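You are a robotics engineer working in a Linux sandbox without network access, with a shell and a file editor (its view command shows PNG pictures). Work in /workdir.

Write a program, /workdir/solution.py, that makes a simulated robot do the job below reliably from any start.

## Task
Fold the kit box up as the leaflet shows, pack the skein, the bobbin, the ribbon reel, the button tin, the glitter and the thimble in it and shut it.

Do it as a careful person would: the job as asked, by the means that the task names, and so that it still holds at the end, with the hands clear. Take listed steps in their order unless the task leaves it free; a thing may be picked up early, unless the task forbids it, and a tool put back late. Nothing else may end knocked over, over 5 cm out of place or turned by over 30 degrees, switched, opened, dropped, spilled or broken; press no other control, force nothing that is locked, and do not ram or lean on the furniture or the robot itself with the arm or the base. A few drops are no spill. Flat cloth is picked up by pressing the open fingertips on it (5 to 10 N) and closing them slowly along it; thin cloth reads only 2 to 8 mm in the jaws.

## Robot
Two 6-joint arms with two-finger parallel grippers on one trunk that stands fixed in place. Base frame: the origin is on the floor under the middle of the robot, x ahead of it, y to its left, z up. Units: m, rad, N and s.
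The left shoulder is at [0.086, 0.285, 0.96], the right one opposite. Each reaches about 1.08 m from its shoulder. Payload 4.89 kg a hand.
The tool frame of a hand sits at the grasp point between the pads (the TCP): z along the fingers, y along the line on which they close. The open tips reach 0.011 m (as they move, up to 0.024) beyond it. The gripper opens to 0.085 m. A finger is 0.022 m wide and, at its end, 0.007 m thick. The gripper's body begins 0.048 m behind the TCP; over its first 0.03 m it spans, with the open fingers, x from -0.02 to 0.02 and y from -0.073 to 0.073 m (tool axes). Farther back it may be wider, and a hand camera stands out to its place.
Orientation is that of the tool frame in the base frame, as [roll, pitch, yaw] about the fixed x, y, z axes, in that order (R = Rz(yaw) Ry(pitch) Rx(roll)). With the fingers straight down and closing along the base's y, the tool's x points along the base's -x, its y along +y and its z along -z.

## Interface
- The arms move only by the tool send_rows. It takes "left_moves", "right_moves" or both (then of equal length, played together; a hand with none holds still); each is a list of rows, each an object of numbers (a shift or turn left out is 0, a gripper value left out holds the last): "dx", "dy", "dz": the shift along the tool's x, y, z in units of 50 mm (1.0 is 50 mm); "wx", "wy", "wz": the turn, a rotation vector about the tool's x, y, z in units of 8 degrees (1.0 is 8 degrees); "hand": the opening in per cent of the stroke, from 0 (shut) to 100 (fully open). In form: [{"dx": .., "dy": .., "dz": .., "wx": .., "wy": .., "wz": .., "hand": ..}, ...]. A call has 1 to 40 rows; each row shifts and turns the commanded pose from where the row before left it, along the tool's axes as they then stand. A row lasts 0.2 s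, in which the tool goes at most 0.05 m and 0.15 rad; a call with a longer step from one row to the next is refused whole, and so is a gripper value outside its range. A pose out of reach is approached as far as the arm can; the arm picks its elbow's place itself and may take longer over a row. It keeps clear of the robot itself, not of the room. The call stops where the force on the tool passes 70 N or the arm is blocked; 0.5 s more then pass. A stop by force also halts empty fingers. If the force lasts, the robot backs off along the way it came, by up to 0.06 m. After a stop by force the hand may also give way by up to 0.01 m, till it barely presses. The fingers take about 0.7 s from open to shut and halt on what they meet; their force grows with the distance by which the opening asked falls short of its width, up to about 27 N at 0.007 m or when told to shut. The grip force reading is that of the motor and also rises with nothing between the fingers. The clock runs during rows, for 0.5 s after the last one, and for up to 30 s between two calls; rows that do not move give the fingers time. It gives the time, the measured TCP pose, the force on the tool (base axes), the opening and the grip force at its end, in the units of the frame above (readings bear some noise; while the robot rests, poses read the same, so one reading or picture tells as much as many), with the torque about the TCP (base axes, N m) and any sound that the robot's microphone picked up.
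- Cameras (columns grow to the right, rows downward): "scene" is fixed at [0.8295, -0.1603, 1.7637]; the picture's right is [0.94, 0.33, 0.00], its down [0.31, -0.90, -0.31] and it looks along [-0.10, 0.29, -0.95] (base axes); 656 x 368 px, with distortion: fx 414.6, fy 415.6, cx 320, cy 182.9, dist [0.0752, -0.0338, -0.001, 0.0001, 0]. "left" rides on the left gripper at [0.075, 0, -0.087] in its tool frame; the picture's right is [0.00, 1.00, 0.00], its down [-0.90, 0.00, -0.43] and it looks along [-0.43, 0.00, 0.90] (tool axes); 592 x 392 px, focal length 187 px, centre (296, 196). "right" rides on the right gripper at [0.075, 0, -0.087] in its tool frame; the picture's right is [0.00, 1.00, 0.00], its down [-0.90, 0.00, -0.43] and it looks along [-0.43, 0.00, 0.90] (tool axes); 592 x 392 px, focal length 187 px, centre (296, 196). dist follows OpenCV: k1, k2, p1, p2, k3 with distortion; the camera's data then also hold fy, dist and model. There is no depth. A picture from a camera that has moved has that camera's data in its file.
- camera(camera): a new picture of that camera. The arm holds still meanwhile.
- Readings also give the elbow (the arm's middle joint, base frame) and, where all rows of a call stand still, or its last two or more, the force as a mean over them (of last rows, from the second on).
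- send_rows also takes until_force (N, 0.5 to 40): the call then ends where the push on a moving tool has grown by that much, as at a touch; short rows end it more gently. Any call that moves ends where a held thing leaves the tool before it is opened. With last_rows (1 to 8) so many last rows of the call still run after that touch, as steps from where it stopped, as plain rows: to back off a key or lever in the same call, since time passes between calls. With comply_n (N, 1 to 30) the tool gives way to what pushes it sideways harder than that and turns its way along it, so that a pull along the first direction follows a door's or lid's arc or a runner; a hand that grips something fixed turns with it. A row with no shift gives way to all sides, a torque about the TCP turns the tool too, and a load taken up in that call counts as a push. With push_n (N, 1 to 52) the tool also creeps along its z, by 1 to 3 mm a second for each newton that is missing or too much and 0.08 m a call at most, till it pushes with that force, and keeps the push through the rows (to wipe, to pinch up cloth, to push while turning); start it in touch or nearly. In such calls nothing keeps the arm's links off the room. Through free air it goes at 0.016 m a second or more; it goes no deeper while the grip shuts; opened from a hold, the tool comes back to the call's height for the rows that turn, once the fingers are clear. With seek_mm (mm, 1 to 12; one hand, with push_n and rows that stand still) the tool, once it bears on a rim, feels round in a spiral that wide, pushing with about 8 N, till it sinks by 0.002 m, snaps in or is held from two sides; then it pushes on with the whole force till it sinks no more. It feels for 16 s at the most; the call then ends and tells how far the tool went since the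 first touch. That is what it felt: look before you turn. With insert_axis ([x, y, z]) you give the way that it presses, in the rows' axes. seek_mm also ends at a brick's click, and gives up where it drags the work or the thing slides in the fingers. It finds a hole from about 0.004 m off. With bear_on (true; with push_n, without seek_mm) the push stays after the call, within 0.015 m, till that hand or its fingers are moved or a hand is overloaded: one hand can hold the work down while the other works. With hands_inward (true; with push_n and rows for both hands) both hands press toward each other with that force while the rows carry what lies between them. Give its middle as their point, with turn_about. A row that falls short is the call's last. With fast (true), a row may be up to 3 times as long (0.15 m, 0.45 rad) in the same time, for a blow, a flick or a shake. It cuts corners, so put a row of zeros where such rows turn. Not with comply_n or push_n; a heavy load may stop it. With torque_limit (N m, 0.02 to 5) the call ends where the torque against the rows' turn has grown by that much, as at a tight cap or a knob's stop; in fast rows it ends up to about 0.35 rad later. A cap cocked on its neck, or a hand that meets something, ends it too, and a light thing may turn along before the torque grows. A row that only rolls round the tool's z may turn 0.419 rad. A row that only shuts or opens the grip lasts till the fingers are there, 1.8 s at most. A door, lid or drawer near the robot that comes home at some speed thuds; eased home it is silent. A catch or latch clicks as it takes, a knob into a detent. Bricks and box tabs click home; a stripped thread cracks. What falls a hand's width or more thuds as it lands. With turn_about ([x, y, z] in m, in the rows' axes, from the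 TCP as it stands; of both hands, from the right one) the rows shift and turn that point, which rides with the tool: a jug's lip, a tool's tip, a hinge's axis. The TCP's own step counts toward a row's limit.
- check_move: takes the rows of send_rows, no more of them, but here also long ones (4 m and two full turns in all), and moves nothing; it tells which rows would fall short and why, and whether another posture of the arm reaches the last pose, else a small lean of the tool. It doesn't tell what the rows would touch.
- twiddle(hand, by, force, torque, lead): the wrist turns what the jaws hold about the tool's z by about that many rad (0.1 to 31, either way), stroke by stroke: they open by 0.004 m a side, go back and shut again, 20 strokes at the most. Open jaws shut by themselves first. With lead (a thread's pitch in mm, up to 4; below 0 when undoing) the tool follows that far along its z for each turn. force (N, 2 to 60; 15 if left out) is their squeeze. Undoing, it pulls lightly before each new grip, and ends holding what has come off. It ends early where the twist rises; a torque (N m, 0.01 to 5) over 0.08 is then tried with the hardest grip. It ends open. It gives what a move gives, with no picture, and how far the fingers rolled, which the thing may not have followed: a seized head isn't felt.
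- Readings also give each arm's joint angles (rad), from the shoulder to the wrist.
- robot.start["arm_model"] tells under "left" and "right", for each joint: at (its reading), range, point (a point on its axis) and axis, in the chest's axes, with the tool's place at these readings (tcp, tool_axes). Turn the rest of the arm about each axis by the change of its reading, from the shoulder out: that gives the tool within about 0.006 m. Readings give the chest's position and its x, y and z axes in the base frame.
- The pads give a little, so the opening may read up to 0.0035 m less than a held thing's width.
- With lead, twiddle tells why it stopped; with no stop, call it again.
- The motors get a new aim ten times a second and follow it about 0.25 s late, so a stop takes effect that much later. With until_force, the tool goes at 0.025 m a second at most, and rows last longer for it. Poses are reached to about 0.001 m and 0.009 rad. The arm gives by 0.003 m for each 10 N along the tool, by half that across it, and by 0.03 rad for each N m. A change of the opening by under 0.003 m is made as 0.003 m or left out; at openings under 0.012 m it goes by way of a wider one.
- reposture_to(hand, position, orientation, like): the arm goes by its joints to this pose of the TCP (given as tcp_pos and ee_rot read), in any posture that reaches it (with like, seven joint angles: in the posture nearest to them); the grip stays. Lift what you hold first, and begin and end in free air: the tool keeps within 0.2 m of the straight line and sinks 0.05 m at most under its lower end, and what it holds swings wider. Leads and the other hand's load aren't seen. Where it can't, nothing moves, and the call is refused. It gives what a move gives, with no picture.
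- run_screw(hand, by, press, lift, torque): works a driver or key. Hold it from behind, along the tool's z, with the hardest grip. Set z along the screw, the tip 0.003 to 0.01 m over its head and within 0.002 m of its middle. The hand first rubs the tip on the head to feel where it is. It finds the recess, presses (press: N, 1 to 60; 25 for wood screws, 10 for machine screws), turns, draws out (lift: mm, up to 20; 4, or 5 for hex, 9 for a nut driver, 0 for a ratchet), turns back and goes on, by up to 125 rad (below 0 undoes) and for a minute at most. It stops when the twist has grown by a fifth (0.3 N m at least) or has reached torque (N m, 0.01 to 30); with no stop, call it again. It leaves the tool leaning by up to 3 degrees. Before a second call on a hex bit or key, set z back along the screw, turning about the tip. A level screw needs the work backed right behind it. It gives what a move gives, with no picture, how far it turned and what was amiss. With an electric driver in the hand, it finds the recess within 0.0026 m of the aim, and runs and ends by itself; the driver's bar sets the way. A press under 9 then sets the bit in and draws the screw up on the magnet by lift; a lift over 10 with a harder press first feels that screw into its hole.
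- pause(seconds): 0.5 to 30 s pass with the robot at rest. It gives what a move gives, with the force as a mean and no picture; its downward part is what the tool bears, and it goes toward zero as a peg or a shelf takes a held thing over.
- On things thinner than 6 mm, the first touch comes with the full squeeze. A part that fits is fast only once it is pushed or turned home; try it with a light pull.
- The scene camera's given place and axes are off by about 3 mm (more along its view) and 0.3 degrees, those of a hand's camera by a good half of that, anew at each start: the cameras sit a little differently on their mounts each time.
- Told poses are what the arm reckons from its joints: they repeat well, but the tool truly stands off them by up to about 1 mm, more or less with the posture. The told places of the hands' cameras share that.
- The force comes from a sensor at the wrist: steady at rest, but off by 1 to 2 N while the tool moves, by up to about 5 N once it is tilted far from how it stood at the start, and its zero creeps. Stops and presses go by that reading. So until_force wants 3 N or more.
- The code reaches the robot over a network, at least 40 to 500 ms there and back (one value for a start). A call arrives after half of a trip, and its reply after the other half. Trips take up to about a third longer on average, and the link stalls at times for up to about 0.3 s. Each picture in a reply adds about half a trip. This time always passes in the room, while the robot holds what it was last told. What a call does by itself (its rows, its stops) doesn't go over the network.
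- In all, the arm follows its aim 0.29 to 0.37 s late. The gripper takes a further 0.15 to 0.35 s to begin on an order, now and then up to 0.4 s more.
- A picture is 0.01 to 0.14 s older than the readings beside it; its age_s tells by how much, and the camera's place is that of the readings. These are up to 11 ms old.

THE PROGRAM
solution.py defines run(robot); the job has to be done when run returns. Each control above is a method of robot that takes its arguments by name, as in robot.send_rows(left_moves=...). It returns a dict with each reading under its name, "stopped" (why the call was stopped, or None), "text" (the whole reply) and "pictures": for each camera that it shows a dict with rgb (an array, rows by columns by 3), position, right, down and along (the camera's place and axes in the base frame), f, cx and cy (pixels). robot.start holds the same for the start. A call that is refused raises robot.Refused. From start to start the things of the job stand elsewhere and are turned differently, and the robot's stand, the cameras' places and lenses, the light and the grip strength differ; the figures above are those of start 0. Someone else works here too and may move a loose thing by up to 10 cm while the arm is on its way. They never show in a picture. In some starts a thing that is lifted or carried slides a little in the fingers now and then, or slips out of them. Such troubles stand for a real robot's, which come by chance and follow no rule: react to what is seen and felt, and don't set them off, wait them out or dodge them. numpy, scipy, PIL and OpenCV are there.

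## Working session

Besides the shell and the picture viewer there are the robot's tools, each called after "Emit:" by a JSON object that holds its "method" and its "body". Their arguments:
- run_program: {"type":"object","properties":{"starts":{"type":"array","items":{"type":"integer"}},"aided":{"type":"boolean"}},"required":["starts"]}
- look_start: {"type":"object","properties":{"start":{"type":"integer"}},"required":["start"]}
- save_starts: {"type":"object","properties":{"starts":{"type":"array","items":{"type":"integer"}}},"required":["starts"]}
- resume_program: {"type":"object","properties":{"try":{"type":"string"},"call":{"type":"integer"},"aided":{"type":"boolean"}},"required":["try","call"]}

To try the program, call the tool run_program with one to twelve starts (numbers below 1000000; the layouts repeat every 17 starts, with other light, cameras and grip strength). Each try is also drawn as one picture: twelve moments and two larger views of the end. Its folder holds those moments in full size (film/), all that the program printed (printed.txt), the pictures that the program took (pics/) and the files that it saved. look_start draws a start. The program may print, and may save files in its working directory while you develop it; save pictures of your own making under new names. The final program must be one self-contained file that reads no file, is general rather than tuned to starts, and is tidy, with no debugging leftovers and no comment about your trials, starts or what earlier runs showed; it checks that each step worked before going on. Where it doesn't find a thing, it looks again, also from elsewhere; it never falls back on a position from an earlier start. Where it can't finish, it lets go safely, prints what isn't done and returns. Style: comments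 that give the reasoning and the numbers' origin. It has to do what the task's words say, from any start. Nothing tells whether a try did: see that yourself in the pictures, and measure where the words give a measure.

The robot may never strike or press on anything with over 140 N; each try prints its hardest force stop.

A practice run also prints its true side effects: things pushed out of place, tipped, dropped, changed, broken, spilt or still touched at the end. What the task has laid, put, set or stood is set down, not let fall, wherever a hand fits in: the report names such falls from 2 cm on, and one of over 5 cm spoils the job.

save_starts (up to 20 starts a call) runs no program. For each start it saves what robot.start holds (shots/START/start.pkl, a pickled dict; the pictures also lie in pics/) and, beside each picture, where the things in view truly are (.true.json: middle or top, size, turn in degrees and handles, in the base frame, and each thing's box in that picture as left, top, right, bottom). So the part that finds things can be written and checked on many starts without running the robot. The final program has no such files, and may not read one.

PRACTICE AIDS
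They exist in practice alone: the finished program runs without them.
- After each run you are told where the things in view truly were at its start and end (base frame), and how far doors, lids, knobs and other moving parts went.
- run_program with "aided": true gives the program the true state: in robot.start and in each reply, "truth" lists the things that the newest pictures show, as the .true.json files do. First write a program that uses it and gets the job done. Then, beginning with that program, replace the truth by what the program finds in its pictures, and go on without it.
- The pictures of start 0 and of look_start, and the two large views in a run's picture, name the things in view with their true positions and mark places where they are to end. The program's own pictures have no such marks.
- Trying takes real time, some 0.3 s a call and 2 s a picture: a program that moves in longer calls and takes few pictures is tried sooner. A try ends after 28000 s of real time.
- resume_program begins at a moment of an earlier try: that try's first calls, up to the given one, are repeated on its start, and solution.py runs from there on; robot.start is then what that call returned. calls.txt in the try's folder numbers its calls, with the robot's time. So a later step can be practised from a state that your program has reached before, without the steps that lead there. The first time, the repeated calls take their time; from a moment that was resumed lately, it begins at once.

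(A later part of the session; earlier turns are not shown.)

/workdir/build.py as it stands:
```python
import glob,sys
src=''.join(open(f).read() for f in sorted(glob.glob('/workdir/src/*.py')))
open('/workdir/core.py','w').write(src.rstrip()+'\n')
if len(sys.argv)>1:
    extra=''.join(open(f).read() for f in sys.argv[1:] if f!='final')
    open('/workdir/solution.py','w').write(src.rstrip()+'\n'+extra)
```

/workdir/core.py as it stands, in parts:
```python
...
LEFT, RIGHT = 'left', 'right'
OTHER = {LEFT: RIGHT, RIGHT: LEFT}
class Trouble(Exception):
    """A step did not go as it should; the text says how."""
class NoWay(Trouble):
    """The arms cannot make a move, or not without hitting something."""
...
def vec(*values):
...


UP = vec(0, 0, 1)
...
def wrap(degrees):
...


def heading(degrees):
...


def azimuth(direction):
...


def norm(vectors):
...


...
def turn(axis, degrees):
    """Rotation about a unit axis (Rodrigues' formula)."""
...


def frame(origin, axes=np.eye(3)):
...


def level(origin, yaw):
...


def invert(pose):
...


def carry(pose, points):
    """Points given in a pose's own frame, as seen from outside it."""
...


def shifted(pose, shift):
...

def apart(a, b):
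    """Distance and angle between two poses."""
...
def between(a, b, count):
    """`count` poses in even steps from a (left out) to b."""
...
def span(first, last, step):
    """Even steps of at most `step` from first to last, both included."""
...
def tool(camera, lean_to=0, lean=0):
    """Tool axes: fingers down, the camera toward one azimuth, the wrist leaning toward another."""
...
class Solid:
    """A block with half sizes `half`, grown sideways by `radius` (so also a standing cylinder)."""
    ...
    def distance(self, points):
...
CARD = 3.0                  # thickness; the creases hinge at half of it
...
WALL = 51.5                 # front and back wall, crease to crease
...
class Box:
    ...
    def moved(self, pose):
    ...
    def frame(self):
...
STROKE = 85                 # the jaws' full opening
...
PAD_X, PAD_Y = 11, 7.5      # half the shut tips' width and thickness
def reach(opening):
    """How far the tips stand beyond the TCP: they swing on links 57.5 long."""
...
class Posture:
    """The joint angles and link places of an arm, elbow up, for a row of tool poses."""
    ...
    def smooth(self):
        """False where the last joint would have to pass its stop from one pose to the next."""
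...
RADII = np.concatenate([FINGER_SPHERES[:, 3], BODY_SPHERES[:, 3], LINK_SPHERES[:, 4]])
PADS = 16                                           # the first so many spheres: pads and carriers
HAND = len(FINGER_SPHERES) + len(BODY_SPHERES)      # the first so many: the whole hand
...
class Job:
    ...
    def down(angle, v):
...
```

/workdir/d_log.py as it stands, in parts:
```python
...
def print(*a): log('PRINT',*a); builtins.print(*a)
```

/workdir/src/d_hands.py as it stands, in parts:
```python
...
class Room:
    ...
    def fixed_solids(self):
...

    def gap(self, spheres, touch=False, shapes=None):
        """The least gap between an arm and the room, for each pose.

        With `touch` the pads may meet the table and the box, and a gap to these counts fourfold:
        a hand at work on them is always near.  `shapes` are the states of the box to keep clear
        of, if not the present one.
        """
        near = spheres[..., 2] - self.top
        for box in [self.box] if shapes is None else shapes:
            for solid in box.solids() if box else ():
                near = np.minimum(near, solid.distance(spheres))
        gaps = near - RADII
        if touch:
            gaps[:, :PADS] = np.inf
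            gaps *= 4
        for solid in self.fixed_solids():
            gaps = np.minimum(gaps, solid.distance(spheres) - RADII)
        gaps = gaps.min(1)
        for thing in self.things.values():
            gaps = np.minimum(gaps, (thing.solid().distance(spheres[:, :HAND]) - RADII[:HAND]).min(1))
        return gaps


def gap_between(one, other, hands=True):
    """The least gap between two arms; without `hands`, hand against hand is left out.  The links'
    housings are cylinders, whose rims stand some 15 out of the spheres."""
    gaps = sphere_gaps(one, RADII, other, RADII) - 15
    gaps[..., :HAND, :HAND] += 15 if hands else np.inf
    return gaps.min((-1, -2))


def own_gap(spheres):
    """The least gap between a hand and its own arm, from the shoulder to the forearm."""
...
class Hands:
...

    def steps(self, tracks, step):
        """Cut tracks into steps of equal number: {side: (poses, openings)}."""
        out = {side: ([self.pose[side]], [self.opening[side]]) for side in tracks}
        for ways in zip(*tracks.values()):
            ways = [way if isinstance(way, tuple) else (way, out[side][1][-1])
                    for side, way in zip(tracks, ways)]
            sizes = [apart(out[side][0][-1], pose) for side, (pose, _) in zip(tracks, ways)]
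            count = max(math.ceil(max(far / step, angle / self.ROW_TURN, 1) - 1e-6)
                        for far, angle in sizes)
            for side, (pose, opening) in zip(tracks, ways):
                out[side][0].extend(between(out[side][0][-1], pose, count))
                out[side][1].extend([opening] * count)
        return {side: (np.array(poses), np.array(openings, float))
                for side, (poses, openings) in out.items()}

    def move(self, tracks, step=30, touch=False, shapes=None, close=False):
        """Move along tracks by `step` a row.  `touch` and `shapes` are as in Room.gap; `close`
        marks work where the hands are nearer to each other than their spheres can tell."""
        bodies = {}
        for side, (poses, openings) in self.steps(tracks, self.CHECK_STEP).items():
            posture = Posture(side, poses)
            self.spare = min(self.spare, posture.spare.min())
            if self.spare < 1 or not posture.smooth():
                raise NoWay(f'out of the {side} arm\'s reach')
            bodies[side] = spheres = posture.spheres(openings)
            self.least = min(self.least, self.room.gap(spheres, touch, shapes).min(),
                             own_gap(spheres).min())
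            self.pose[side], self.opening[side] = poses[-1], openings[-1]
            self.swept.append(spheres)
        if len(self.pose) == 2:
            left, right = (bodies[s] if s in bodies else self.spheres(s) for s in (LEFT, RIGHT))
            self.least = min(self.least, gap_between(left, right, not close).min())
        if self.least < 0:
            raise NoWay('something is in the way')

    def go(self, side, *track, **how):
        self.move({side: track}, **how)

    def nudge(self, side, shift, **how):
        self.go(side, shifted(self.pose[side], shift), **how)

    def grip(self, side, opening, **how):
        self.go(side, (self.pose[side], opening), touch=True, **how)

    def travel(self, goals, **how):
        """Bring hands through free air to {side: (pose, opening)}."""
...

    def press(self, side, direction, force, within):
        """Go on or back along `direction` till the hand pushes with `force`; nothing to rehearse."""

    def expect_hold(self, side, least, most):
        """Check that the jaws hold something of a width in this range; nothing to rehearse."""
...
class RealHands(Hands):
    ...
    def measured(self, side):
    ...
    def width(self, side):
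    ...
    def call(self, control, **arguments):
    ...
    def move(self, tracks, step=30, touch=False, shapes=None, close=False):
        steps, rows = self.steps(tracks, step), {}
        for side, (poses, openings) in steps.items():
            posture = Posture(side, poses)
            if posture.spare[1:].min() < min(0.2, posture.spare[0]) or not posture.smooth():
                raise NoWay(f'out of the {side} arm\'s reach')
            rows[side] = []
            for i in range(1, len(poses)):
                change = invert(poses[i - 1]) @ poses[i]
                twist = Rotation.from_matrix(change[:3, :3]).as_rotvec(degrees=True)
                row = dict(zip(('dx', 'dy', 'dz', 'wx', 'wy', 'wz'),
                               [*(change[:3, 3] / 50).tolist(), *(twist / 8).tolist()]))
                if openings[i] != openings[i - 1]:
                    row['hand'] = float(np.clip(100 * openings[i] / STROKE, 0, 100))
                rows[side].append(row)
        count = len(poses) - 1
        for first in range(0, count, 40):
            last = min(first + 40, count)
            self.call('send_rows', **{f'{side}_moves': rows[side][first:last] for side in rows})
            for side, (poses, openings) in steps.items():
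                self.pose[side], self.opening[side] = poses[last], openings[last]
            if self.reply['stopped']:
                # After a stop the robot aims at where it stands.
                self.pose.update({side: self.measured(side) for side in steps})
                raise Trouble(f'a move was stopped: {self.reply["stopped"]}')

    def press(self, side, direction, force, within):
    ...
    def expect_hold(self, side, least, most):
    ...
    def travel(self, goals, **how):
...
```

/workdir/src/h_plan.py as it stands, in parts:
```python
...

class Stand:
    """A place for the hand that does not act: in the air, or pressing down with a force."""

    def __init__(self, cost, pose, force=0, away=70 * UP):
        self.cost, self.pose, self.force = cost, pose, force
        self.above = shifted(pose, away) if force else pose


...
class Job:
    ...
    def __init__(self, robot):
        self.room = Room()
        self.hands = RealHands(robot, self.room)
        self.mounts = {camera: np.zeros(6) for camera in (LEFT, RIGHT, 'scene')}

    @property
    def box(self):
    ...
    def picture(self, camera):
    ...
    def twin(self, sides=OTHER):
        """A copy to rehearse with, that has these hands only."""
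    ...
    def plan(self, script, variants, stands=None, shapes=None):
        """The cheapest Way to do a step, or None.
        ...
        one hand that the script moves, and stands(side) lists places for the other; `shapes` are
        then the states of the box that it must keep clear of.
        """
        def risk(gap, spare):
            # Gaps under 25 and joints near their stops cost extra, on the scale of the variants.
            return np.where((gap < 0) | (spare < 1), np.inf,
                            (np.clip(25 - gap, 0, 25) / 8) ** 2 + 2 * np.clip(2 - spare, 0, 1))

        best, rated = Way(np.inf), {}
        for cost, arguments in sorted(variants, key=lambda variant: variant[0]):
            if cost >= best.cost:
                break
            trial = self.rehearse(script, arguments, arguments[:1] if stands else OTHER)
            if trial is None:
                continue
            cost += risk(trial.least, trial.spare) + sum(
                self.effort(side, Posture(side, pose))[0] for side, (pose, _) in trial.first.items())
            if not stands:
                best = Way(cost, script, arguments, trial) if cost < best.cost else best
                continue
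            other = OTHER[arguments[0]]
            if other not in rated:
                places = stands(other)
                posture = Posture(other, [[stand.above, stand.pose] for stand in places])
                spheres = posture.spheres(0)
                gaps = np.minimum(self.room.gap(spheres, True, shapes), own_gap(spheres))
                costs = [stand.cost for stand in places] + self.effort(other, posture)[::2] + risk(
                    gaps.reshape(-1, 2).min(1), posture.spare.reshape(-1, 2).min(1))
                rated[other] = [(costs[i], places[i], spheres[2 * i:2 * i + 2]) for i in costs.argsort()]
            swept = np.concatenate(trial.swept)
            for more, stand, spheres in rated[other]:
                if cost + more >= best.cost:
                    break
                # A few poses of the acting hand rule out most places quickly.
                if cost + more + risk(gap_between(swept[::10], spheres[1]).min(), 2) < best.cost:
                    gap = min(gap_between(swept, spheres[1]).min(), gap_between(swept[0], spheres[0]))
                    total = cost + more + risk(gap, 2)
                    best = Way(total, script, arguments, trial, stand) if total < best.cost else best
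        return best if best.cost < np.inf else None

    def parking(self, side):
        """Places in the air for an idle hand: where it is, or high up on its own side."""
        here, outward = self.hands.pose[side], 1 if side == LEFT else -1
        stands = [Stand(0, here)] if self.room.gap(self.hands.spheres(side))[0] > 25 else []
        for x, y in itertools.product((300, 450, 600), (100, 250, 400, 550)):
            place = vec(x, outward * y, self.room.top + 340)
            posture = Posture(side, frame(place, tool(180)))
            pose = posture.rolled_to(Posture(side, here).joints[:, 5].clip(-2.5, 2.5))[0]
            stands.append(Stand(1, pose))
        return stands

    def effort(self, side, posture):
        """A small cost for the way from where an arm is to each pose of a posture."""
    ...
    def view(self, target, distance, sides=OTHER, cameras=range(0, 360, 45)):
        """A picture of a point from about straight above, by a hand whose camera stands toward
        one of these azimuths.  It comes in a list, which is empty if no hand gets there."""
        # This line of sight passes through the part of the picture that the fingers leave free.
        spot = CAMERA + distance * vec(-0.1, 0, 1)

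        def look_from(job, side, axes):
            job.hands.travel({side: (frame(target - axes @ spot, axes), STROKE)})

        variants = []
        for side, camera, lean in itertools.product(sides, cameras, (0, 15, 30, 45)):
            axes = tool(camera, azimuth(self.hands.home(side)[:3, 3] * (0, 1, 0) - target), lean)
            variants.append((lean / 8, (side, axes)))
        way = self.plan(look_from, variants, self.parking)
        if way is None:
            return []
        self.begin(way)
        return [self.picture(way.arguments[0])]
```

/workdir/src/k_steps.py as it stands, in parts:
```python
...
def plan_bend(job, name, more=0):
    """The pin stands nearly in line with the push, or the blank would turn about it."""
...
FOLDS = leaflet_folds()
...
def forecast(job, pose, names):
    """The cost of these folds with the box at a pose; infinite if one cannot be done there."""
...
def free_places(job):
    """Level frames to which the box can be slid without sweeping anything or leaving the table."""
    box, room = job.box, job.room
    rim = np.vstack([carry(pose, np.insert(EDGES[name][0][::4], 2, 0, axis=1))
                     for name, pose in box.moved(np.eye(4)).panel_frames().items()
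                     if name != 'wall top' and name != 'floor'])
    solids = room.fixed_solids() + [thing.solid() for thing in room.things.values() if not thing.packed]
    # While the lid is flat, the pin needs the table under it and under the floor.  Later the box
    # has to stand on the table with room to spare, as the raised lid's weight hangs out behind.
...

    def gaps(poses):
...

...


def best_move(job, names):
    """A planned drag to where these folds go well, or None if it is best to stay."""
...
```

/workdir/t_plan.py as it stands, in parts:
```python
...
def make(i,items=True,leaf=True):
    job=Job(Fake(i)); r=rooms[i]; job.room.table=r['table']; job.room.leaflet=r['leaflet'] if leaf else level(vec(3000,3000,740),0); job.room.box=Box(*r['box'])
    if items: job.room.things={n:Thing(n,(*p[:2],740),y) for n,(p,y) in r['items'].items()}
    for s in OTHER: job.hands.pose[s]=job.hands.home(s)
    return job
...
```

View /workdir/tmp/a.png

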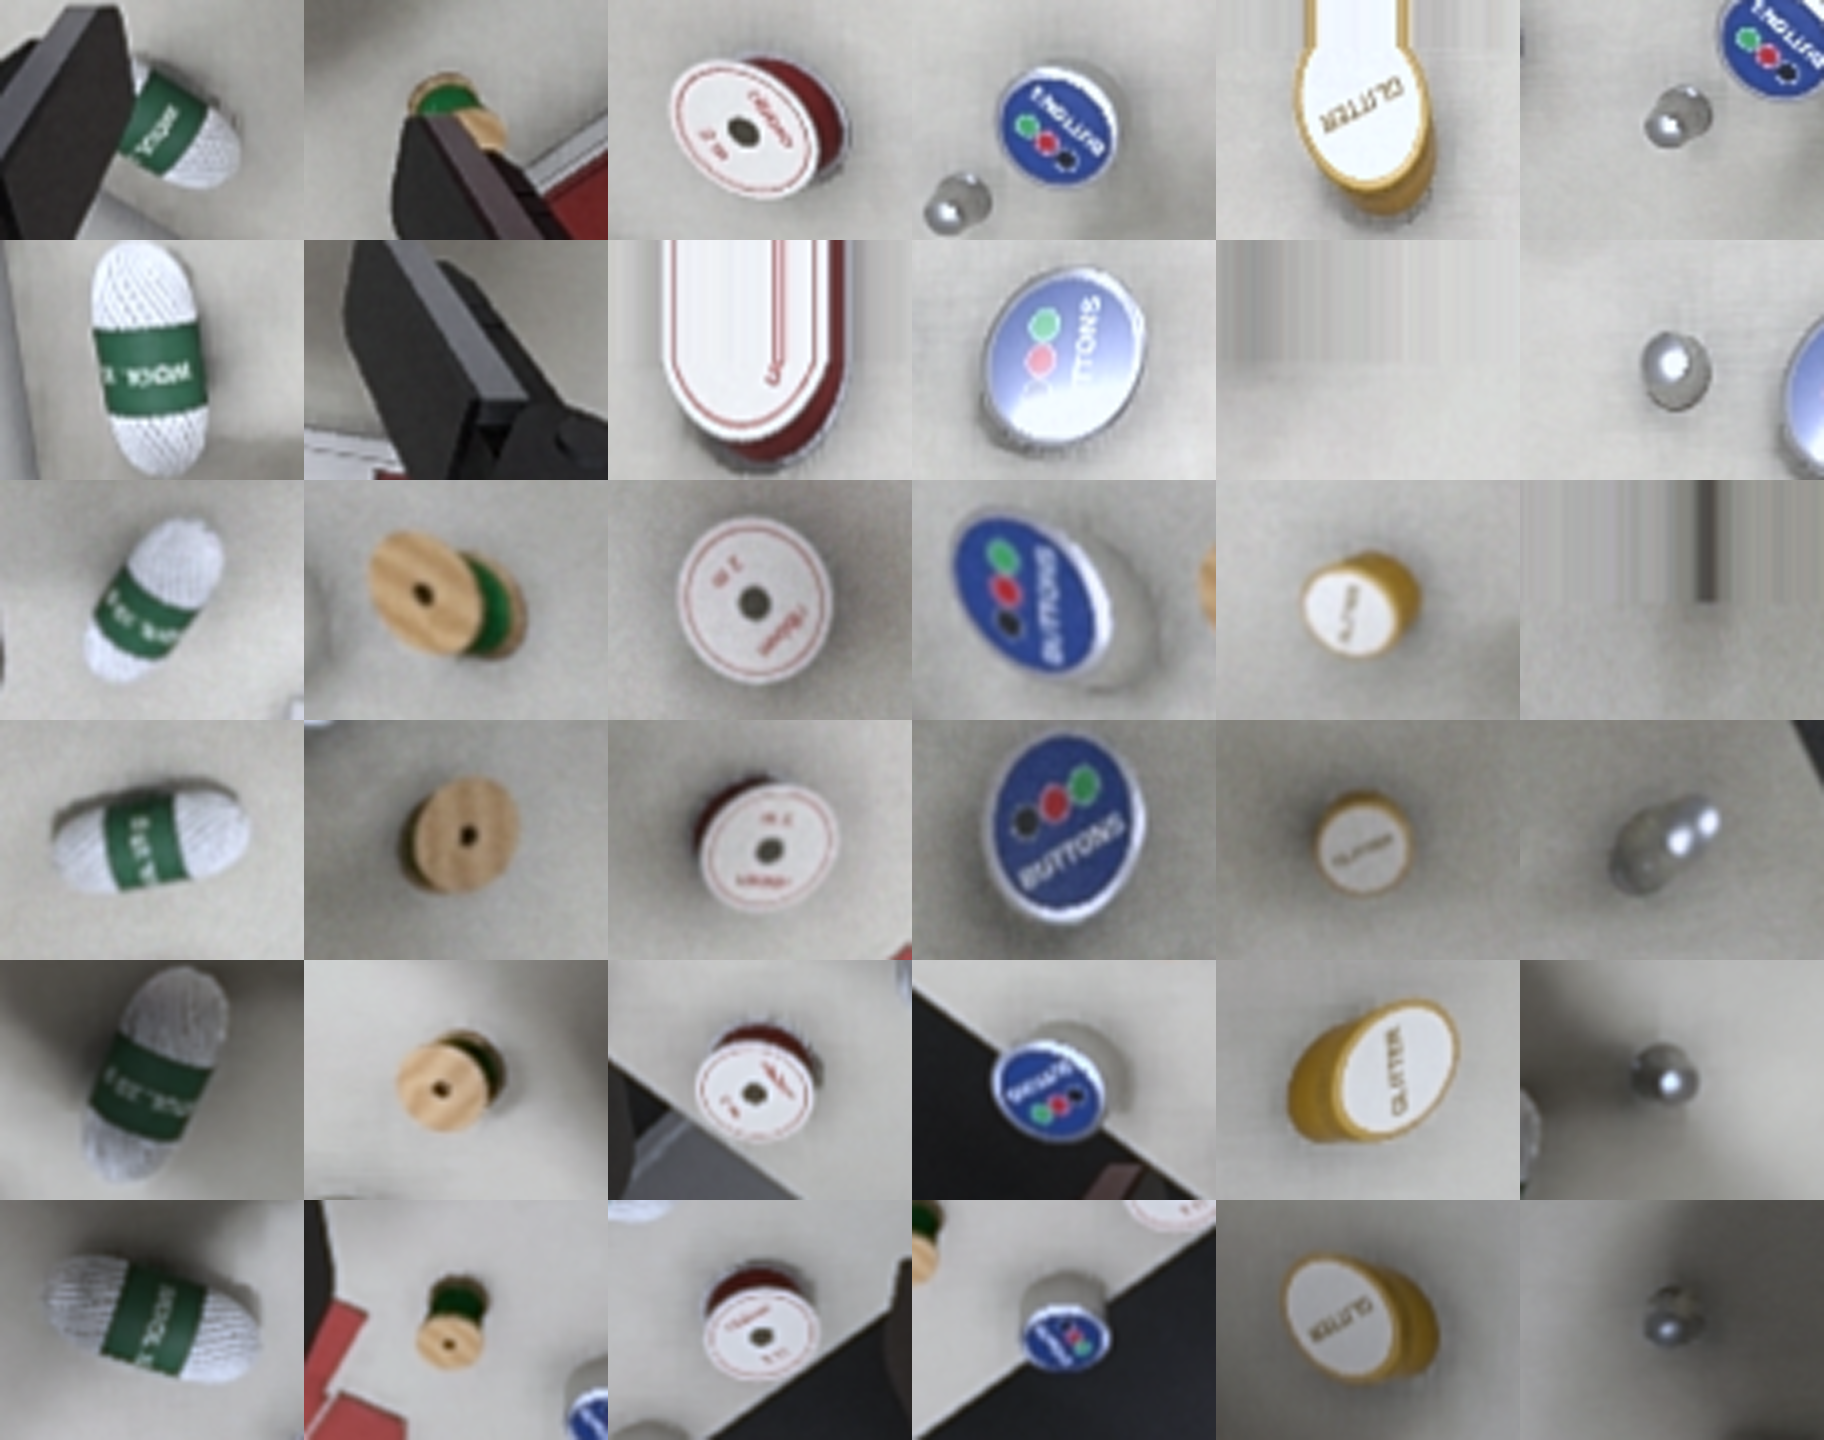

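```bash
cd /workdir; python3 - <<'E'
p='src/d_hands.py'; s=open(p).read()
old=s[s.index("    def gap(self, spheres"):s.index("def gap_between")]
new='''    def gap(self, spheres, touch=(), shapes=None):
        """The least gap between an arm and the room, for each pose.

        `touch` names what the hand is at work on.  It is bound to be near that, so such gaps count
        fourfold, and the pads may meet the table (and the card, if that is what they work on).
        `shapes` are the states of the box to keep clear of, if not the present one.
        """
        def gaps(solids, part=slice(None)):
            distances = [solid.distance(spheres[:, part]) - RADII[part] for solid in solids]
            return np.min(distances, axis=(0, 2)) if distances else np.inf

        boxes = [self.box] if shapes is None else shapes
        panels = [solid for box in boxes if box for solid in box.solids()]
        table = (spheres[..., 2] - self.top - RADII)[:, PADS if touch else 0:].min(1)
        near = np.minimum(table, gaps(panels, slice(PADS if touch == 'card' else 0, None)))
        things = gaps([thing.solid() for thing in self.things.values()], slice(HAND))
        return np.minimum(np.minimum(near * (4 if touch else 1), gaps(self.fixed_solids())),
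                          things * (4 if touch == 'things' else 1))

    def clearance(self, points):
        """The least distance from each row of points to what stands on the table."""
        solids = self.fixed_solids() + self.box.solids() + [t.solid() for t in self.things.values()]
        return np.min([solid.distance(points).min(-1) for solid in solids], axis=0)


'''
s=s.replace(old,new)
s=s.replace("touch=()","touch=None").replace("touch=False, shapes=None, close=False):","touch=None, shapes=None, close=False, until_force=None):")
s=s.replace('''        marks work where the hands are nearer to each other than their spheres can tell."""
''','''        marks work where the hands are nearer to each other than their spheres can tell.  Returns
        whether the move was ended by meeting `until_force`."""
''')
s=s.replace('''            raise NoWay('something is in the way')
''','''            raise NoWay('something is in the way')
        return False
''')
s=s.replace("        self.move({side: track}, **how)","        return self.move({side: track}, **how)").replace("        self.go(side, shifted(self.pose[side], shift), **how)","        return self.go(side, shifted(self.pose[side], shift), **how)")
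s=s.replace('''    def grip(self, side, opening, **how):
        self.go(side, (self.pose[side], opening), touch=True, **how)
''','''    def grip(self, side, opening, touch='card', **how):
        self.go(side, (self.pose[side], opening), touch=touch, **how)
''')
old=s[s.index("        count = len(poses) - 1\n"):s.index("    def press(self, side, direction, force, within):\n        for _")]
new='''        count, options = len(poses) - 1, {'until_force': until_force} if until_force else {}
        for first in range(0, count, 40):
            last = min(first + 40, count)
            self.call('send_rows', **{f'{side}_moves': rows[side][first:last] for side in rows},
                      **options)
            for side, (poses, openings) in steps.items():
                self.pose[side], self.opening[side] = poses[last], openings[last]
            if self.reply['stopped']:
                # The robot then aims at the point of the way that the tool got to.
                for side, (poses, _) in steps.items():
                    fine = np.concatenate([between(a, b, 60) for a, b in zip(poses[:-1], poses[1:])])
                    here = self.measured(side)
                    self.pose[side] = min(fine, key=lambda pose: sum(apart(pose, here)))
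                if until_force:
                    return True
                raise Trouble(f'a move was stopped: {self.reply["stopped"]}')
        return False

'''
s=s.replace(old,new); open(p,'w').write(s)
import glob
for p in glob.glob('src/*.py'):
    s=open(p).read(); s=s.replace("touch=True","touch='card'"); open(p,'w').write(s)

p='src/h_plan.py'; s=open(p).read()
old=s[s.index("        def risk(gap, spare):"):s.index("        best, rated = Way")]
s=s.replace(old,"")
s=s.replace('''class Stand:''','''def risk(gap, spare=2):
    """Gaps under 25 and joints near their stops cost extra, on the scale of a step's variants."""
    return np.where((gap < 0) | (spare < 1), np.inf,
                    (np.clip(25 - gap, 0, 25) / 8) ** 2 + 2 * np.clip(2 - spare, 0, 1))


class Stand:''')
old=s[s.index("                posture = Posture(other, [[stand.above"):s.index("            swept = np.concatenate")]
new='''                costs, spheres = self.rate(other, [[stand.above, stand.pose] for stand in places],
                                           0, 'card', shapes)
                costs += [stand.cost for stand in places]
                rated[other] = [(costs[i], places[i], spheres[i]) for i in costs.argsort()]
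'''
s=s.replace(old,new)
s=s.replace("spheres[1]).min(), 2) <","spheres[1]).min()) <").replace("risk(gap, 2)","risk(gap)")
s=s.replace('''    def parking(self''','''    def rate(self, side, poses, opening, touch, shapes=None):
        """For each row of poses, what it costs an arm to take them all, and its spheres there."""
        posture, rows = Posture(side, poses), np.shape(poses)[:2]
        spheres = posture.spheres(opening)
        gaps = np.minimum(self.room.gap(spheres, touch, shapes), own_gap(spheres))
        costs = risk(gaps.reshape(rows).min(1), posture.spare.reshape(rows).min(1))
        return costs + self.effort(side, posture)[::rows[1]], spheres.reshape(*rows, -1, 3)

    def parking(self''')
s=s.replace('''        stands = [Stand(0, here)] if self.room.gap''','''        if side == self.carrier:
            return [Stand(0, here)]
        stands = [Stand(0, here)] if self.room.gap''')
s=s.replace('''(LEFT, RIGHT, 'scene')}
''','''(LEFT, RIGHT, 'scene')}
        self.carrier = None     # the hand that holds one of the six things
''')
s=s.replace('''            variants.append((lean / 8, (side, axes)))
''','''            if side != self.carrier:
                variants.append((lean / 8, (side, axes)))
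''')
open(p,'w').write(s)
E
cat > src/g_things.py <<'E'
# ---------------------------------------------------------------------------------------------
# The six things
# ---------------------------------------------------------------------------------------------

# Length, width and height of each, in the order of packing; all but the skein are round.
SIZES = {'skein': (81, 35, 32), 'bobbin': (28, 28, 27), 'ribbon reel': (46, 46, 19),
         'button tin': (42, 42, 21), 'glitter': (32, 32, 24), 'thimble': (20, 20, 22)}


class Thing:
    """One of the six things.  Its frame is level, under its middle, with x along its length."""

    def __init__(self, name, pose):
        self.name, self.frame = name, pose
        self.length, self.width, self.height = SIZES[name]

    def solid(self):
        return Solid(shifted(self.frame, UP * self.height / 2),
                     ((self.length - self.width) / 2, 0, self.height / 2), self.width / 2)

    def outline(self):
        """Points round its foot, in its own frame."""
        ring = np.array([heading(angle) for angle in range(15, 360, 30)]) * self.width / 2
        along = span(-1, 1, 0.5) * (self.length - self.width) / 2
        return np.unique((ring + along[:, None, None] * (1, 0, 0)).reshape(-1, 3), axis=0)


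E
cat > src/l_pack.py <<'E'
# ---------------------------------------------------------------------------------------------
# Packing
# ---------------------------------------------------------------------------------------------

# The corners (u, v) of the part of the floor that ears, wings and flap keep clear of as the lid
# comes down.
PACKING = vec(-72, -72), vec(56, 72)


def spare_room(thing, poses):
    """How far inside the packing area a thing lies, at each of these poses in the box's frame."""
    outline = thing.outline() @ poses[:, :3, :3].transpose(0, 2, 1) + poses[:, None, :3, 3]
    return np.minimum(outline[..., :2] - PACKING[0], PACKING[1] - outline[..., :2]).min((1, 2))


def grasps(thing):
    """Costs, and tool poses in a thing's frame, for taking it by its sides.  The hand leans to
    reach far, best away from its camera; a round thing lets the jaws stay level then."""
    is_round = thing.length == thing.width
    costs, poses = [], []
    for camera, lean, roll in itertools.product(range(0, 360, 15 if is_round else 180),
                                                (-25, -12, 0, 12, 22, 30, 37, 44),
                                                (0,) if is_round else (-20, -10, 0, 10, 20)):
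        axes = turn(heading(camera), roll) @ tool(camera, camera + 180, lean)
        # The pads' lowest corner stays 2.5 over the table, also while the jaws are still open.
        low = 2.5 + PAD_X * abs(axes[2, 0]) + (thing.width / 2 + 15) * abs(axes[2, 1])
        middle = UP * thing.height * (0.7 if is_round else 0.5)
        beyond = min((middle[2] - low) / -axes[2, 2], 15)
        poses.append(frame(middle + (beyond - reach(thing.width)) * axes[:, 2], axes))
        costs.append(abs(lean) / 20 + abs(roll) / 6)
    return np.array(costs), np.array(poses)


def places_in_box(job, thing):
    """Costs, and poses in the box's frame, of the free places for a thing.  Those at the edge of
    the packing area come cheapest, to leave room for what is still to come."""
    poses = np.array([level(vec(u, v, CARD), yaw) for u in span(-60, 44, 8) for v in span(-60, 60, 10)
                      for yaw in range(0, 360, 30)])
    poses = poses[spare_room(thing, poses) >= 0]
    outlines = carry(job.box.frame, thing.outline() @ poses[:, :3, :3].transpose(0, 2, 1)
                     + poses[:, None, :3, 3])
    poses = poses[job.room.clearance(outlines + 5 * UP) > 7]
    return 3 - norm(poses[:, :3, 3] - vec(*sum(PACKING) / 2, 0)) / 25, poses


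def take(job, side, name, grasp):
    """Take a thing from where it stands."""
    hands, thing = job.hands, job.room.things[name]
    pose, wide = thing.frame @ grasp, thing.width + 26
    hands.travel({side: (shifted(pose, -75 * pose[:3, 2]), wide)})
    hands.go(side, shifted(pose, -42 * pose[:3, 2]), touch='things')
    # Feeling its way, as the thing may have been moved since the last picture.
    if hands.go(side, pose, step=5, touch='things', until_force=6):
        raise Trouble('a finger met something on the way down')
    del job.room.things[name]
    job.carrier = side
    hands.grip(side, 0, 'things')
    hands.expect_hold(side, 0.6 * min(thing.width, thing.height), wide - 4)


def bring(job, side, name, grasp, goal):
    """Carry the held thing, level, to over its `goal` in the box.  It goes only as high as it has
    to, so that it would not fall far."""
    hands, thing = job.hands, Thing(name, None)
    start, end = hands.pose[side] @ invert(grasp), job.box.frame @ goal
    rolls = Posture(side, [start @ grasp, end @ grasp]).joints[:, 5]
    yaw, swing = azimuth(start[:3, 0]), wrap(azimuth(end[:3, 0]) - azimuth(start[:3, 0]))
    count = math.ceil(max(norm(end[:2, 3] - start[:2, 3]) / 15, abs(swing) / 7, 1))
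    # Of the two ways to turn, the one that does not take the last joint past its stop.
    for swing in (swing, swing - math.copysign(360, swing)):
        poses = np.array([level(start[:3, 3] + share * (end[:3, 3] - start[:3, 3]), yaw + share * swing)
                          for share in np.linspace(0, 1, count + 1)])
        if Posture(side, poses @ grasp).smooth():
            break
    heights = np.full(len(poses), np.inf)
    for height in range(110, 10, -6):
        poses[:, 2, 3] = job.room.top + height
        outlines = thing.outline() @ poses[:, :3, :3].transpose(0, 2, 1) + poses[:, None, :3, 3]
        spheres = Posture(side, poses @ grasp).spheres(thing.width)
        free = np.minimum(job.room.clearance(outlines), job.room.gap(spheres)) > 13
        heights[free & (heights <= height + 6) | free & (height == 110)] = height
    if heights.max() > 110:
        raise NoWay('something is in the way')
    heights[-1] = max(heights[-1], WALL + 16)
    # Rising and sinking by 10 a step at most, it is up in good time.
    steps = np.arange(len(poses))
    poses[:, 2, 3] = job.room.top + (heights - 10 * (np.abs(steps - steps[:, None]) - 1).clip(0)).max(1)
    hands.go(side, *poses @ grasp, step=20, touch='things')
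    hands.expect_hold(side, 0.6 * min(thing.width, thing.height), STROKE)


def put(job, side, name, grasp, goal):
    """Lower the held thing till it stands, which is early if it has slid in the fingers."""
    hands, thing = job.hands, Thing(name, job.box.frame @ goal)
    pose = thing.frame @ grasp
    above = shifted(pose, UP * (hands.pose[side][2, 3] - pose[2, 3]))
    hands.go(side, above, shifted(pose, 40 * UP), step=15, touch='things')
    hands.go(side, shifted(pose, -1.5 * UP), step=5, touch='things', until_force=4)
    if hands.pose[side][2, 3] > pose[2, 3] + 20:
        hands.go(side, above, step=15)
        raise Trouble('it met something on the way down')
    hands.grip(side, (hands.width(side) if hands.live else thing.width) + 9, 'things')
    job.carrier = None
    hands.go(side, shifted(pose, 90 * UP), step=15, touch='things')
    job.room.things[name] = thing


def deliver(job, *arguments):
    bring(job, *arguments)
    put(job, *arguments)


def fetch(job, side, name, grasp, goal):
    take(job, side, name, grasp)
    deliver(job, side, name, grasp, goal)


def best_goals(job, side, name, grasp, count=6):
    """The few cheapest (cost, goal) for a thing that is held in this way."""
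    trial = job.twin()
    thing = trial.room.things.pop(name, None) or Thing(name, None)
    costs, goals = places_in_box(trial, thing)
    poses = job.box.frame @ goals @ grasp
    near = Posture(side, poses).spare > 1
    if not near.any():
        return []
    rows = np.stack([poses[near], frame(40 * UP) @ poses[near]], axis=1)
    costs = costs[near] + trial.rate(side, rows, thing.width + 9, 'things')[0]
    return [(costs[i], goals[near][i]) for i in costs.argsort()[:count] if costs[i] < np.inf]


def plan_fetch(job, name):
    thing, options = job.room.things[name], []
    costs, poses = grasps(thing)
    for side in OTHER:
        rows = thing.frame @ np.stack([poses @ frame(-75 * UP), poses], axis=1)
        totals = costs + job.rate(side, rows, thing.width + 26, 'things')[0]
        options += [(totals[i], i, side) for i in totals.argsort()[:12] if totals[i] < np.inf]
    best = None
    for total, i, side in sorted(options):
        if best and total + 2 > best.cost:
            break
        variants = [(costs[i] + cost / 2, (side, name, poses[i], goal))
                    for cost, goal in best_goals(job, side, name, poses[i])]
        way = job.plan(fetch, variants, job.parking)
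        best = way if way and (not best or way.cost < best.cost) else best
    return best


def plan_deliver(job, side, name, grasp):
    return job.plan(deliver, [(cost, (side, name, grasp, goal))
                              for cost, goal in best_goals(job, side, name, grasp, 30)], job.parking)


E
python3 - <<'E'
p='/workdir/src/k_steps.py'; s=open(p).read()
s=s.replace("[thing.solid() for thing in room.things.values() if not thing.packed]","[thing.solid() for thing in room.things.values()]")
open(p,'w').write(s)
p='/workdir/t_plan.py'; s=open(p).read()
s=s.replace("Thing(n,(*p[:2],740),y)","Thing(n,level(vec(*p[:2],740),y if n=='skein' else 0))"); s=s[:s.index('def steps')]; open(p,'w').write(s)
E
cat > t_place.py <<'E'
from t_plan import make,rooms
from dev import *
import sys
A=list(FOLDS)
def show(job,names):
    t=time.time(); c0=forecast(job,job.box.frame,names); w=best_move(job,names)
    if w: job.room.box=job.box.moved(w.arguments[1])
    c=forecast(job,job.box.frame,names)
    return f"[{c0:.0f}"+(f"->{c:.0f} @{job.box.origin[0]:.0f},{job.box.origin[1]:.0f},{job.box.yaw:.0f} {w.arguments[0][0]}" if w else '')+f" {time.time()-t:.0f}s]"
def done(job,names):
    for k in names: job.box.angle.update(FOLDS[k].angles)
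for i in map(int,sys.argv[1:]):
    job=make(i); w=plan_bend(job,'right side'); out=[f"{i} {job.box.origin[:2].round()} {job.box.yaw:.0f}",f"{w[0]:.0f}" if w else '--']
    done(job,A[:1])
    for names in (A[1:7],A[7:11]): out.append(show(job,names)); done(job,names)
    pickle.dump((job.box.origin,job.box.yaw,job.box.angle),open(f'/workdir/tmp/open{i}.pkl','wb'))
    job.room.things={}; out.append(show(job,A[11:]))
    print(*out,flush=True)
E
python3 build.py; export OMP_NUM_THREADS=1 OPENBLAS_NUM_THREADS=1; (python3 t_place.py 0 1 2 3 4 5 6 7 8 > tmp/o1 2>&1 &  python3 t_place.py 9 10 11 12 13 14 15 16 > tmp/o2 2>&1; wait); cat tmp/o1 tmp/o2
```

```text
0 [626. 231.] 13 1 [inf->2 @520,175,0 l 15s] [inf->0 @670,125,10 l 4s] [inf->0 @550,150,40 l 0s]
1 [568. 358.] -4 1 [3 4s] [inf->0 @670,250,-30 l 4s] [inf->0 @550,300,50 l 0s]
2 [621. 357.] 9 2 [inf->2 @550,225,0 l 11s] [3->0 @670,250,-30 l 9s] [inf->0 @490,300,50 l 0s]
3 [580. 221.] 13 1 [inf->2 @550,75,0 l 16s] [0 5s] [0 0s]
4 [645. 358.] -4 2 [inf->2 @550,225,0 l 11s] [3->0 @670,250,-30 l 9s] [inf->0 @550,300,50 l 0s]
5 [ 651. -152.] -37 1 [inf->2 @520,-175,-40 r 13s] [0 5s] [0 0s]
6 [659. 279.] -11 1 [inf->2 @520,125,0 l 18s] [inf->0 @670,125,0 l 4s] [inf->0 @550,200,40 l 0s]
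7 [ 685. -117.] -31 1 [7->2 @610,-50,0 r 17s] [0 5s] [3->0 @640,0,-30 r 0s]
8 [616. 268.] 1 1 [2 4s] [inf->0 @670,200,-40 l 9s] [0 0s]
9 [608. 242.] 1 1 [5->2 @550,125,0 l 16s] [0 7s] [0 0s]
10 [ 677. -132.] -11 1 [3 4s] [0 5s] [8->0 @640,0,-30 r 0s]
11 [549. 365.] 11 1 [2 4s] [inf->2 @640,300,-30 l 7s] [inf->0 @490,350,50 l 0s]
12 [639. 273.] 7 1 [inf->2 @580,225,0 l 13s] [0 6s] [inf->0 @550,200,40 l 0s]
13 [ 631. -159.] -78 1 [inf->2 @520,-175,-40 r 10s] [0 4s] [0 0s]
14 [650. 323.] -5 1 [3 4s] [inf->0 @670,250,-30 l 4s] [inf->0 @490,300,50 l 0s]
15 [655. 314.] 7 1 [inf->2 @520,125,0 l 14s] [inf->0 @670,125,0 l 6s] [inf->0 @550,200,40 l 0s]
16 [617. 220.] 27 1 [2 4s] [0 5s] [1 0s]
```

```bash
cd /workdir && wc -l src/*.py && cat src/a_head.py src/b_box.py
```

```text
   143 src/a_head.py
   105 src/b_box.py
   116 src/c_arm.py
   357 src/d_hands.py
   304 src/e_see.py
    78 src/f_room.py
    27 src/g_things.py
   161 src/h_plan.py
    82 src/i_look.py
   238 src/j_fold.py
   176 src/k_steps.py
   154 src/l_pack.py
    70 src/l_shut.py
    82 src/m_job.py
  2093 total
"""Fold a flat card kit box, pack six craft things in it and shut it.

The job, in the leaflet's order: sides, ears, front wall rolled over into its slots, lid wings
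and tuck flap, back wall, the six things, lid.  One hand pins the card while the other bends it.

Every step is written once, as a script of tool poses.  The script is first rehearsed on a model
of the arms and the room, for each way of sharing it between the hands; the best way is played,
and a picture then tells whether the step took.

Lengths are in mm, angles in degrees and forces in N.  Poses are 4 x 4 matrices in the robot's
base frame.  The box has its own frame: the origin is on the table under the middle of its floor,
u runs to the front wall, v to the left of u and z up.
"""
import collections
import copy
import functools
import itertools
import math

import cv2
import numpy as np
from scipy.spatial.transform import Rotation

LEFT, RIGHT = 'left', 'right'
OTHER = {LEFT: RIGHT, RIGHT: LEFT}


class Trouble(Exception):
    """A step did not go as it should; the text says how."""


class NoWay(Trouble):
    """The arms cannot make a move, or not without hitting something."""


# ---------------------------------------------------------------------------------------------
# Geometry
# ---------------------------------------------------------------------------------------------

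def vec(*values):
    return np.array(values, float)


UP = vec(0, 0, 1)


def sin(degrees):
    return math.sin(math.radians(degrees))


def cos(degrees):
    return math.cos(math.radians(degrees))


def wrap(degrees):
    return (degrees + 180) % 360 - 180


def heading(degrees):
    return vec(cos(degrees), sin(degrees), 0)


def azimuth(direction):
    return math.degrees(math.atan2(direction[1], direction[0]))


def norm(vectors):
    return np.linalg.norm(vectors, axis=-1)


def dot(a, b):
    return (a * b).sum(-1)


def turn(axis, degrees):
    """Rotation about a unit axis (Rodrigues' formula)."""
    x, y, z = axis
    k = np.array([[0, -z, y], [z, 0, -x], [-y, x, 0]])
    return np.eye(3) + sin(degrees) * k + (1 - cos(degrees)) * k @ k


def frame(origin, axes=np.eye(3)):
    pose = np.eye(4)
    pose[:3, :3], pose[:3, 3] = axes, origin
    return pose


def level(origin, yaw):
    return frame(origin, turn(UP, yaw))


def invert(pose):
    return frame(-pose[:3, 3] @ pose[:3, :3], pose[:3, :3].T)


def carry(pose, points):
    """Points given in a pose's own frame, as seen from outside it."""
    return np.asarray(points, float) @ pose[:3, :3].T + pose[:3, 3]


def shifted(pose, shift):
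    return frame(pose[:3, 3] + shift, pose[:3, :3])


def apart(a, b):
    """Distance and angle between two poses."""
    cosine = (np.trace(a[:3, :3].T @ b[:3, :3]) - 1) / 2
    return norm(a[:3, 3] - b[:3, 3]), math.degrees(math.acos(np.clip(cosine, -1, 1)))


def between(a, b, count):
    """`count` poses in even steps from a (left out) to b."""
    share = np.arange(1, count + 1)[:, None] / count
    twist = Rotation.from_matrix(a[:3, :3].T @ b[:3, :3]).as_rotvec()
    poses = np.tile(np.eye(4), (count, 1, 1))
    poses[:, :3, :3] = a[:3, :3] @ Rotation.from_rotvec(share * twist).as_matrix()
    poses[:, :3, 3] = a[:3, 3] + share * (b[:3, 3] - a[:3, 3])
    return poses


def span(first, last, step):
    """Even steps of at most `step` from first to last, both included."""
    return np.linspace(first, last, max(1, math.ceil(abs(last - first) / step)) + 1)


def tool(camera, lean_to=0, lean=0):
    """Tool axes: fingers down, the camera toward one azimuth, the wrist leaning toward another."""
    x = heading(camera)
    return turn(heading(lean_to + 90), lean) @ np.column_stack([x, np.cross(-UP, x), -UP])


class Solid:
    """A block with half sizes `half`, grown sideways by `radius` (so also a standing cylinder)."""

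    def __init__(self, pose, half, radius=0):
        self.inverse, self.half, self.radius = invert(pose), vec(*half), radius

    def distance(self, points):
        out = np.maximum(np.abs(carry(self.inverse, points)) - self.half, 0)
        side = np.maximum(np.hypot(out[..., 0], out[..., 1]) - self.radius, 0)
        return np.hypot(side, out[..., 2])


# ---------------------------------------------------------------------------------------------
# The box
# ---------------------------------------------------------------------------------------------

# The blank's sizes, measured on pictures of it lying flat.
CARD = 3.0                  # thickness; the creases hinge at half of it
HALF_U, HALF_V = 86.5, 91.5  # the floor, from its middle to the creases
WALL = 51.5                 # front and back wall, crease to crease
SIDE = 50.7                 # side wall, crease to free edge
INNER = 47.5                # inner front wall, crease to free edge
LID = 163.0                 # lid, crease to crease
FLAP = 42.5                 # tuck flap and lid wings, crease to free edge


def both_halves(half):
    return half + [(u, -v) for u, v in reversed(half)]


def blank_panels():
    """For each panel: its parent, a point of its crease, the way away from it, its outline."""
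    panels = {'floor': (None, (0, 0), (0, 0), both_halves([(-86.5, 91.5), (86.5, 91.5)]))}
    for s, hand in ((-1, RIGHT), (1, LEFT)):
        side = [(-83, 91.5), (83, 91.5), (83, 142.2), (-83, 142.2)]
        panels[f'{hand} side'] = ('floor', (0, s * 91.5), (0, s), [(u, s * v) for u, v in side])
        ear = [(83, 94), (142, 94), (142, 130), (123, 140), (83, 140)]
        for e, end in ((1, 'front'), (-1, 'back')):
            panels[f'{hand} {end} ear'] = (f'{hand} side', (e * 83, s * 117), (e, 0),
                                           [(e * u, s * v) for u, v in ear])
    inner = [(144.5, 88), (192, 85), (192, 66), (195, 66), (195, 34), (192, 34)]
    panels.update({
        'front wall': ('floor', (86.5, 0), (1, 0), both_halves([(86.5, 91), (138, 91)])),
        'wall top': ('front wall', (138, 0), (1, 0), both_halves([(138, 88), (144.5, 88)])),
        'inner wall': ('wall top', (144.5, 0), (1, 0), both_halves(inner)),
        'back wall': ('floor', (-86.5, 0), (-1, 0), both_halves([(-138, 91), (-86.5, 91)])),
        'lid': ('back wall', (-138, 0), (-1, 0), both_halves([(-301, 87), (-138, 87)])),
        'flap': ('lid', (-301, 0), (-1, 0), both_halves([(-343.5, 70), (-301, 82)])),
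    })
    wing = [(-293, 87), (-145, 87), (-150, 101), (-160, 114), (-174, 124), (-190, 129.5),
            (-277, 129.5)]
    for s, hand in ((-1, RIGHT), (1, LEFT)):
        panels[f'{hand} wing'] = ('lid', (-235, s * 87), (0, s), [(u, s * v) for u, v in wing])
    return {name: (parent, vec(*crease, CARD / 2), vec(*out, 0), np.array(outline, float))
            for name, (parent, crease, out, outline) in panels.items()}


PANELS = blank_panels()
# What stands square and fast once the inner wall's tabs are in their slots.
LOCKED = ('right side', 'left side', 'right front ear', 'left front ear', 'front wall', 'wall top',
          'inner wall')


class Box:
    """Where the box is and how far each crease is bent (0 flat, 90 square)."""

    def __init__(self, origin, yaw):
        self.origin, self.yaw = vec(*origin), yaw
        self.angle = dict.fromkeys(PANELS, 0.0)

    def bent(self, angles):
        box = Box(self.origin, self.yaw)
        box.angle = {**self.angle, **angles}
        return box

    def moved(self, pose):
        return Box(pose[:3, 3], azimuth(pose[:3, 0])).bent(self.angle)

    @property
    def frame(self):
        return level(self.origin, self.yaw)

    def panel_frames(self):
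        """For each panel, the pose that takes its place in the flat blank to where it is now."""
        frames = {}
        for name, (parent, crease, out, _) in PANELS.items():
            axes = turn((out[1], -out[0], 0), self.angle[name])
            fold = frame(crease - axes @ crease, axes)
            frames[name] = frames[parent] @ fold if parent else self.frame
        return frames

    def corners(self):
        return {name: carry(pose, np.insert(PANELS[name][3], 2, CARD / 2, axis=1))
                for name, pose in self.panel_frames().items()}

    def solids(self):
        """The panels that stand up from the table, as obstacles."""
        solids = []
        for name, pose in self.panel_frames().items():
            if pose[2, 2] < cos(4) or pose[2, 3] > self.origin[2] + CARD:
                low, high = PANELS[name][3].min(0), PANELS[name][3].max(0)
                middle = frame(vec(*(low + high) / 2, CARD / 2))
                solids.append(Solid(pose @ middle, (*(high - low) / 2, CARD / 2)))
        return solids

    def pose(self, point, axes, spot=None):
        """The tool pose that puts a spot of the hand (the shut tips) at a point of this frame."""
        return self.frame @ frame(point - axes @ (TIP if spot is None else spot), axes)


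def swung(crease, out, radius, angle, above=0, up=UP):
    """The point of a panel bent by `angle` that lies `radius` from its crease and `above` its
    middle plane (positive on the inner face)."""
    along, normal = out * cos(angle) + up * sin(angle), up * cos(angle) - out * sin(angle)
    return crease + radius * along + above * normal
```

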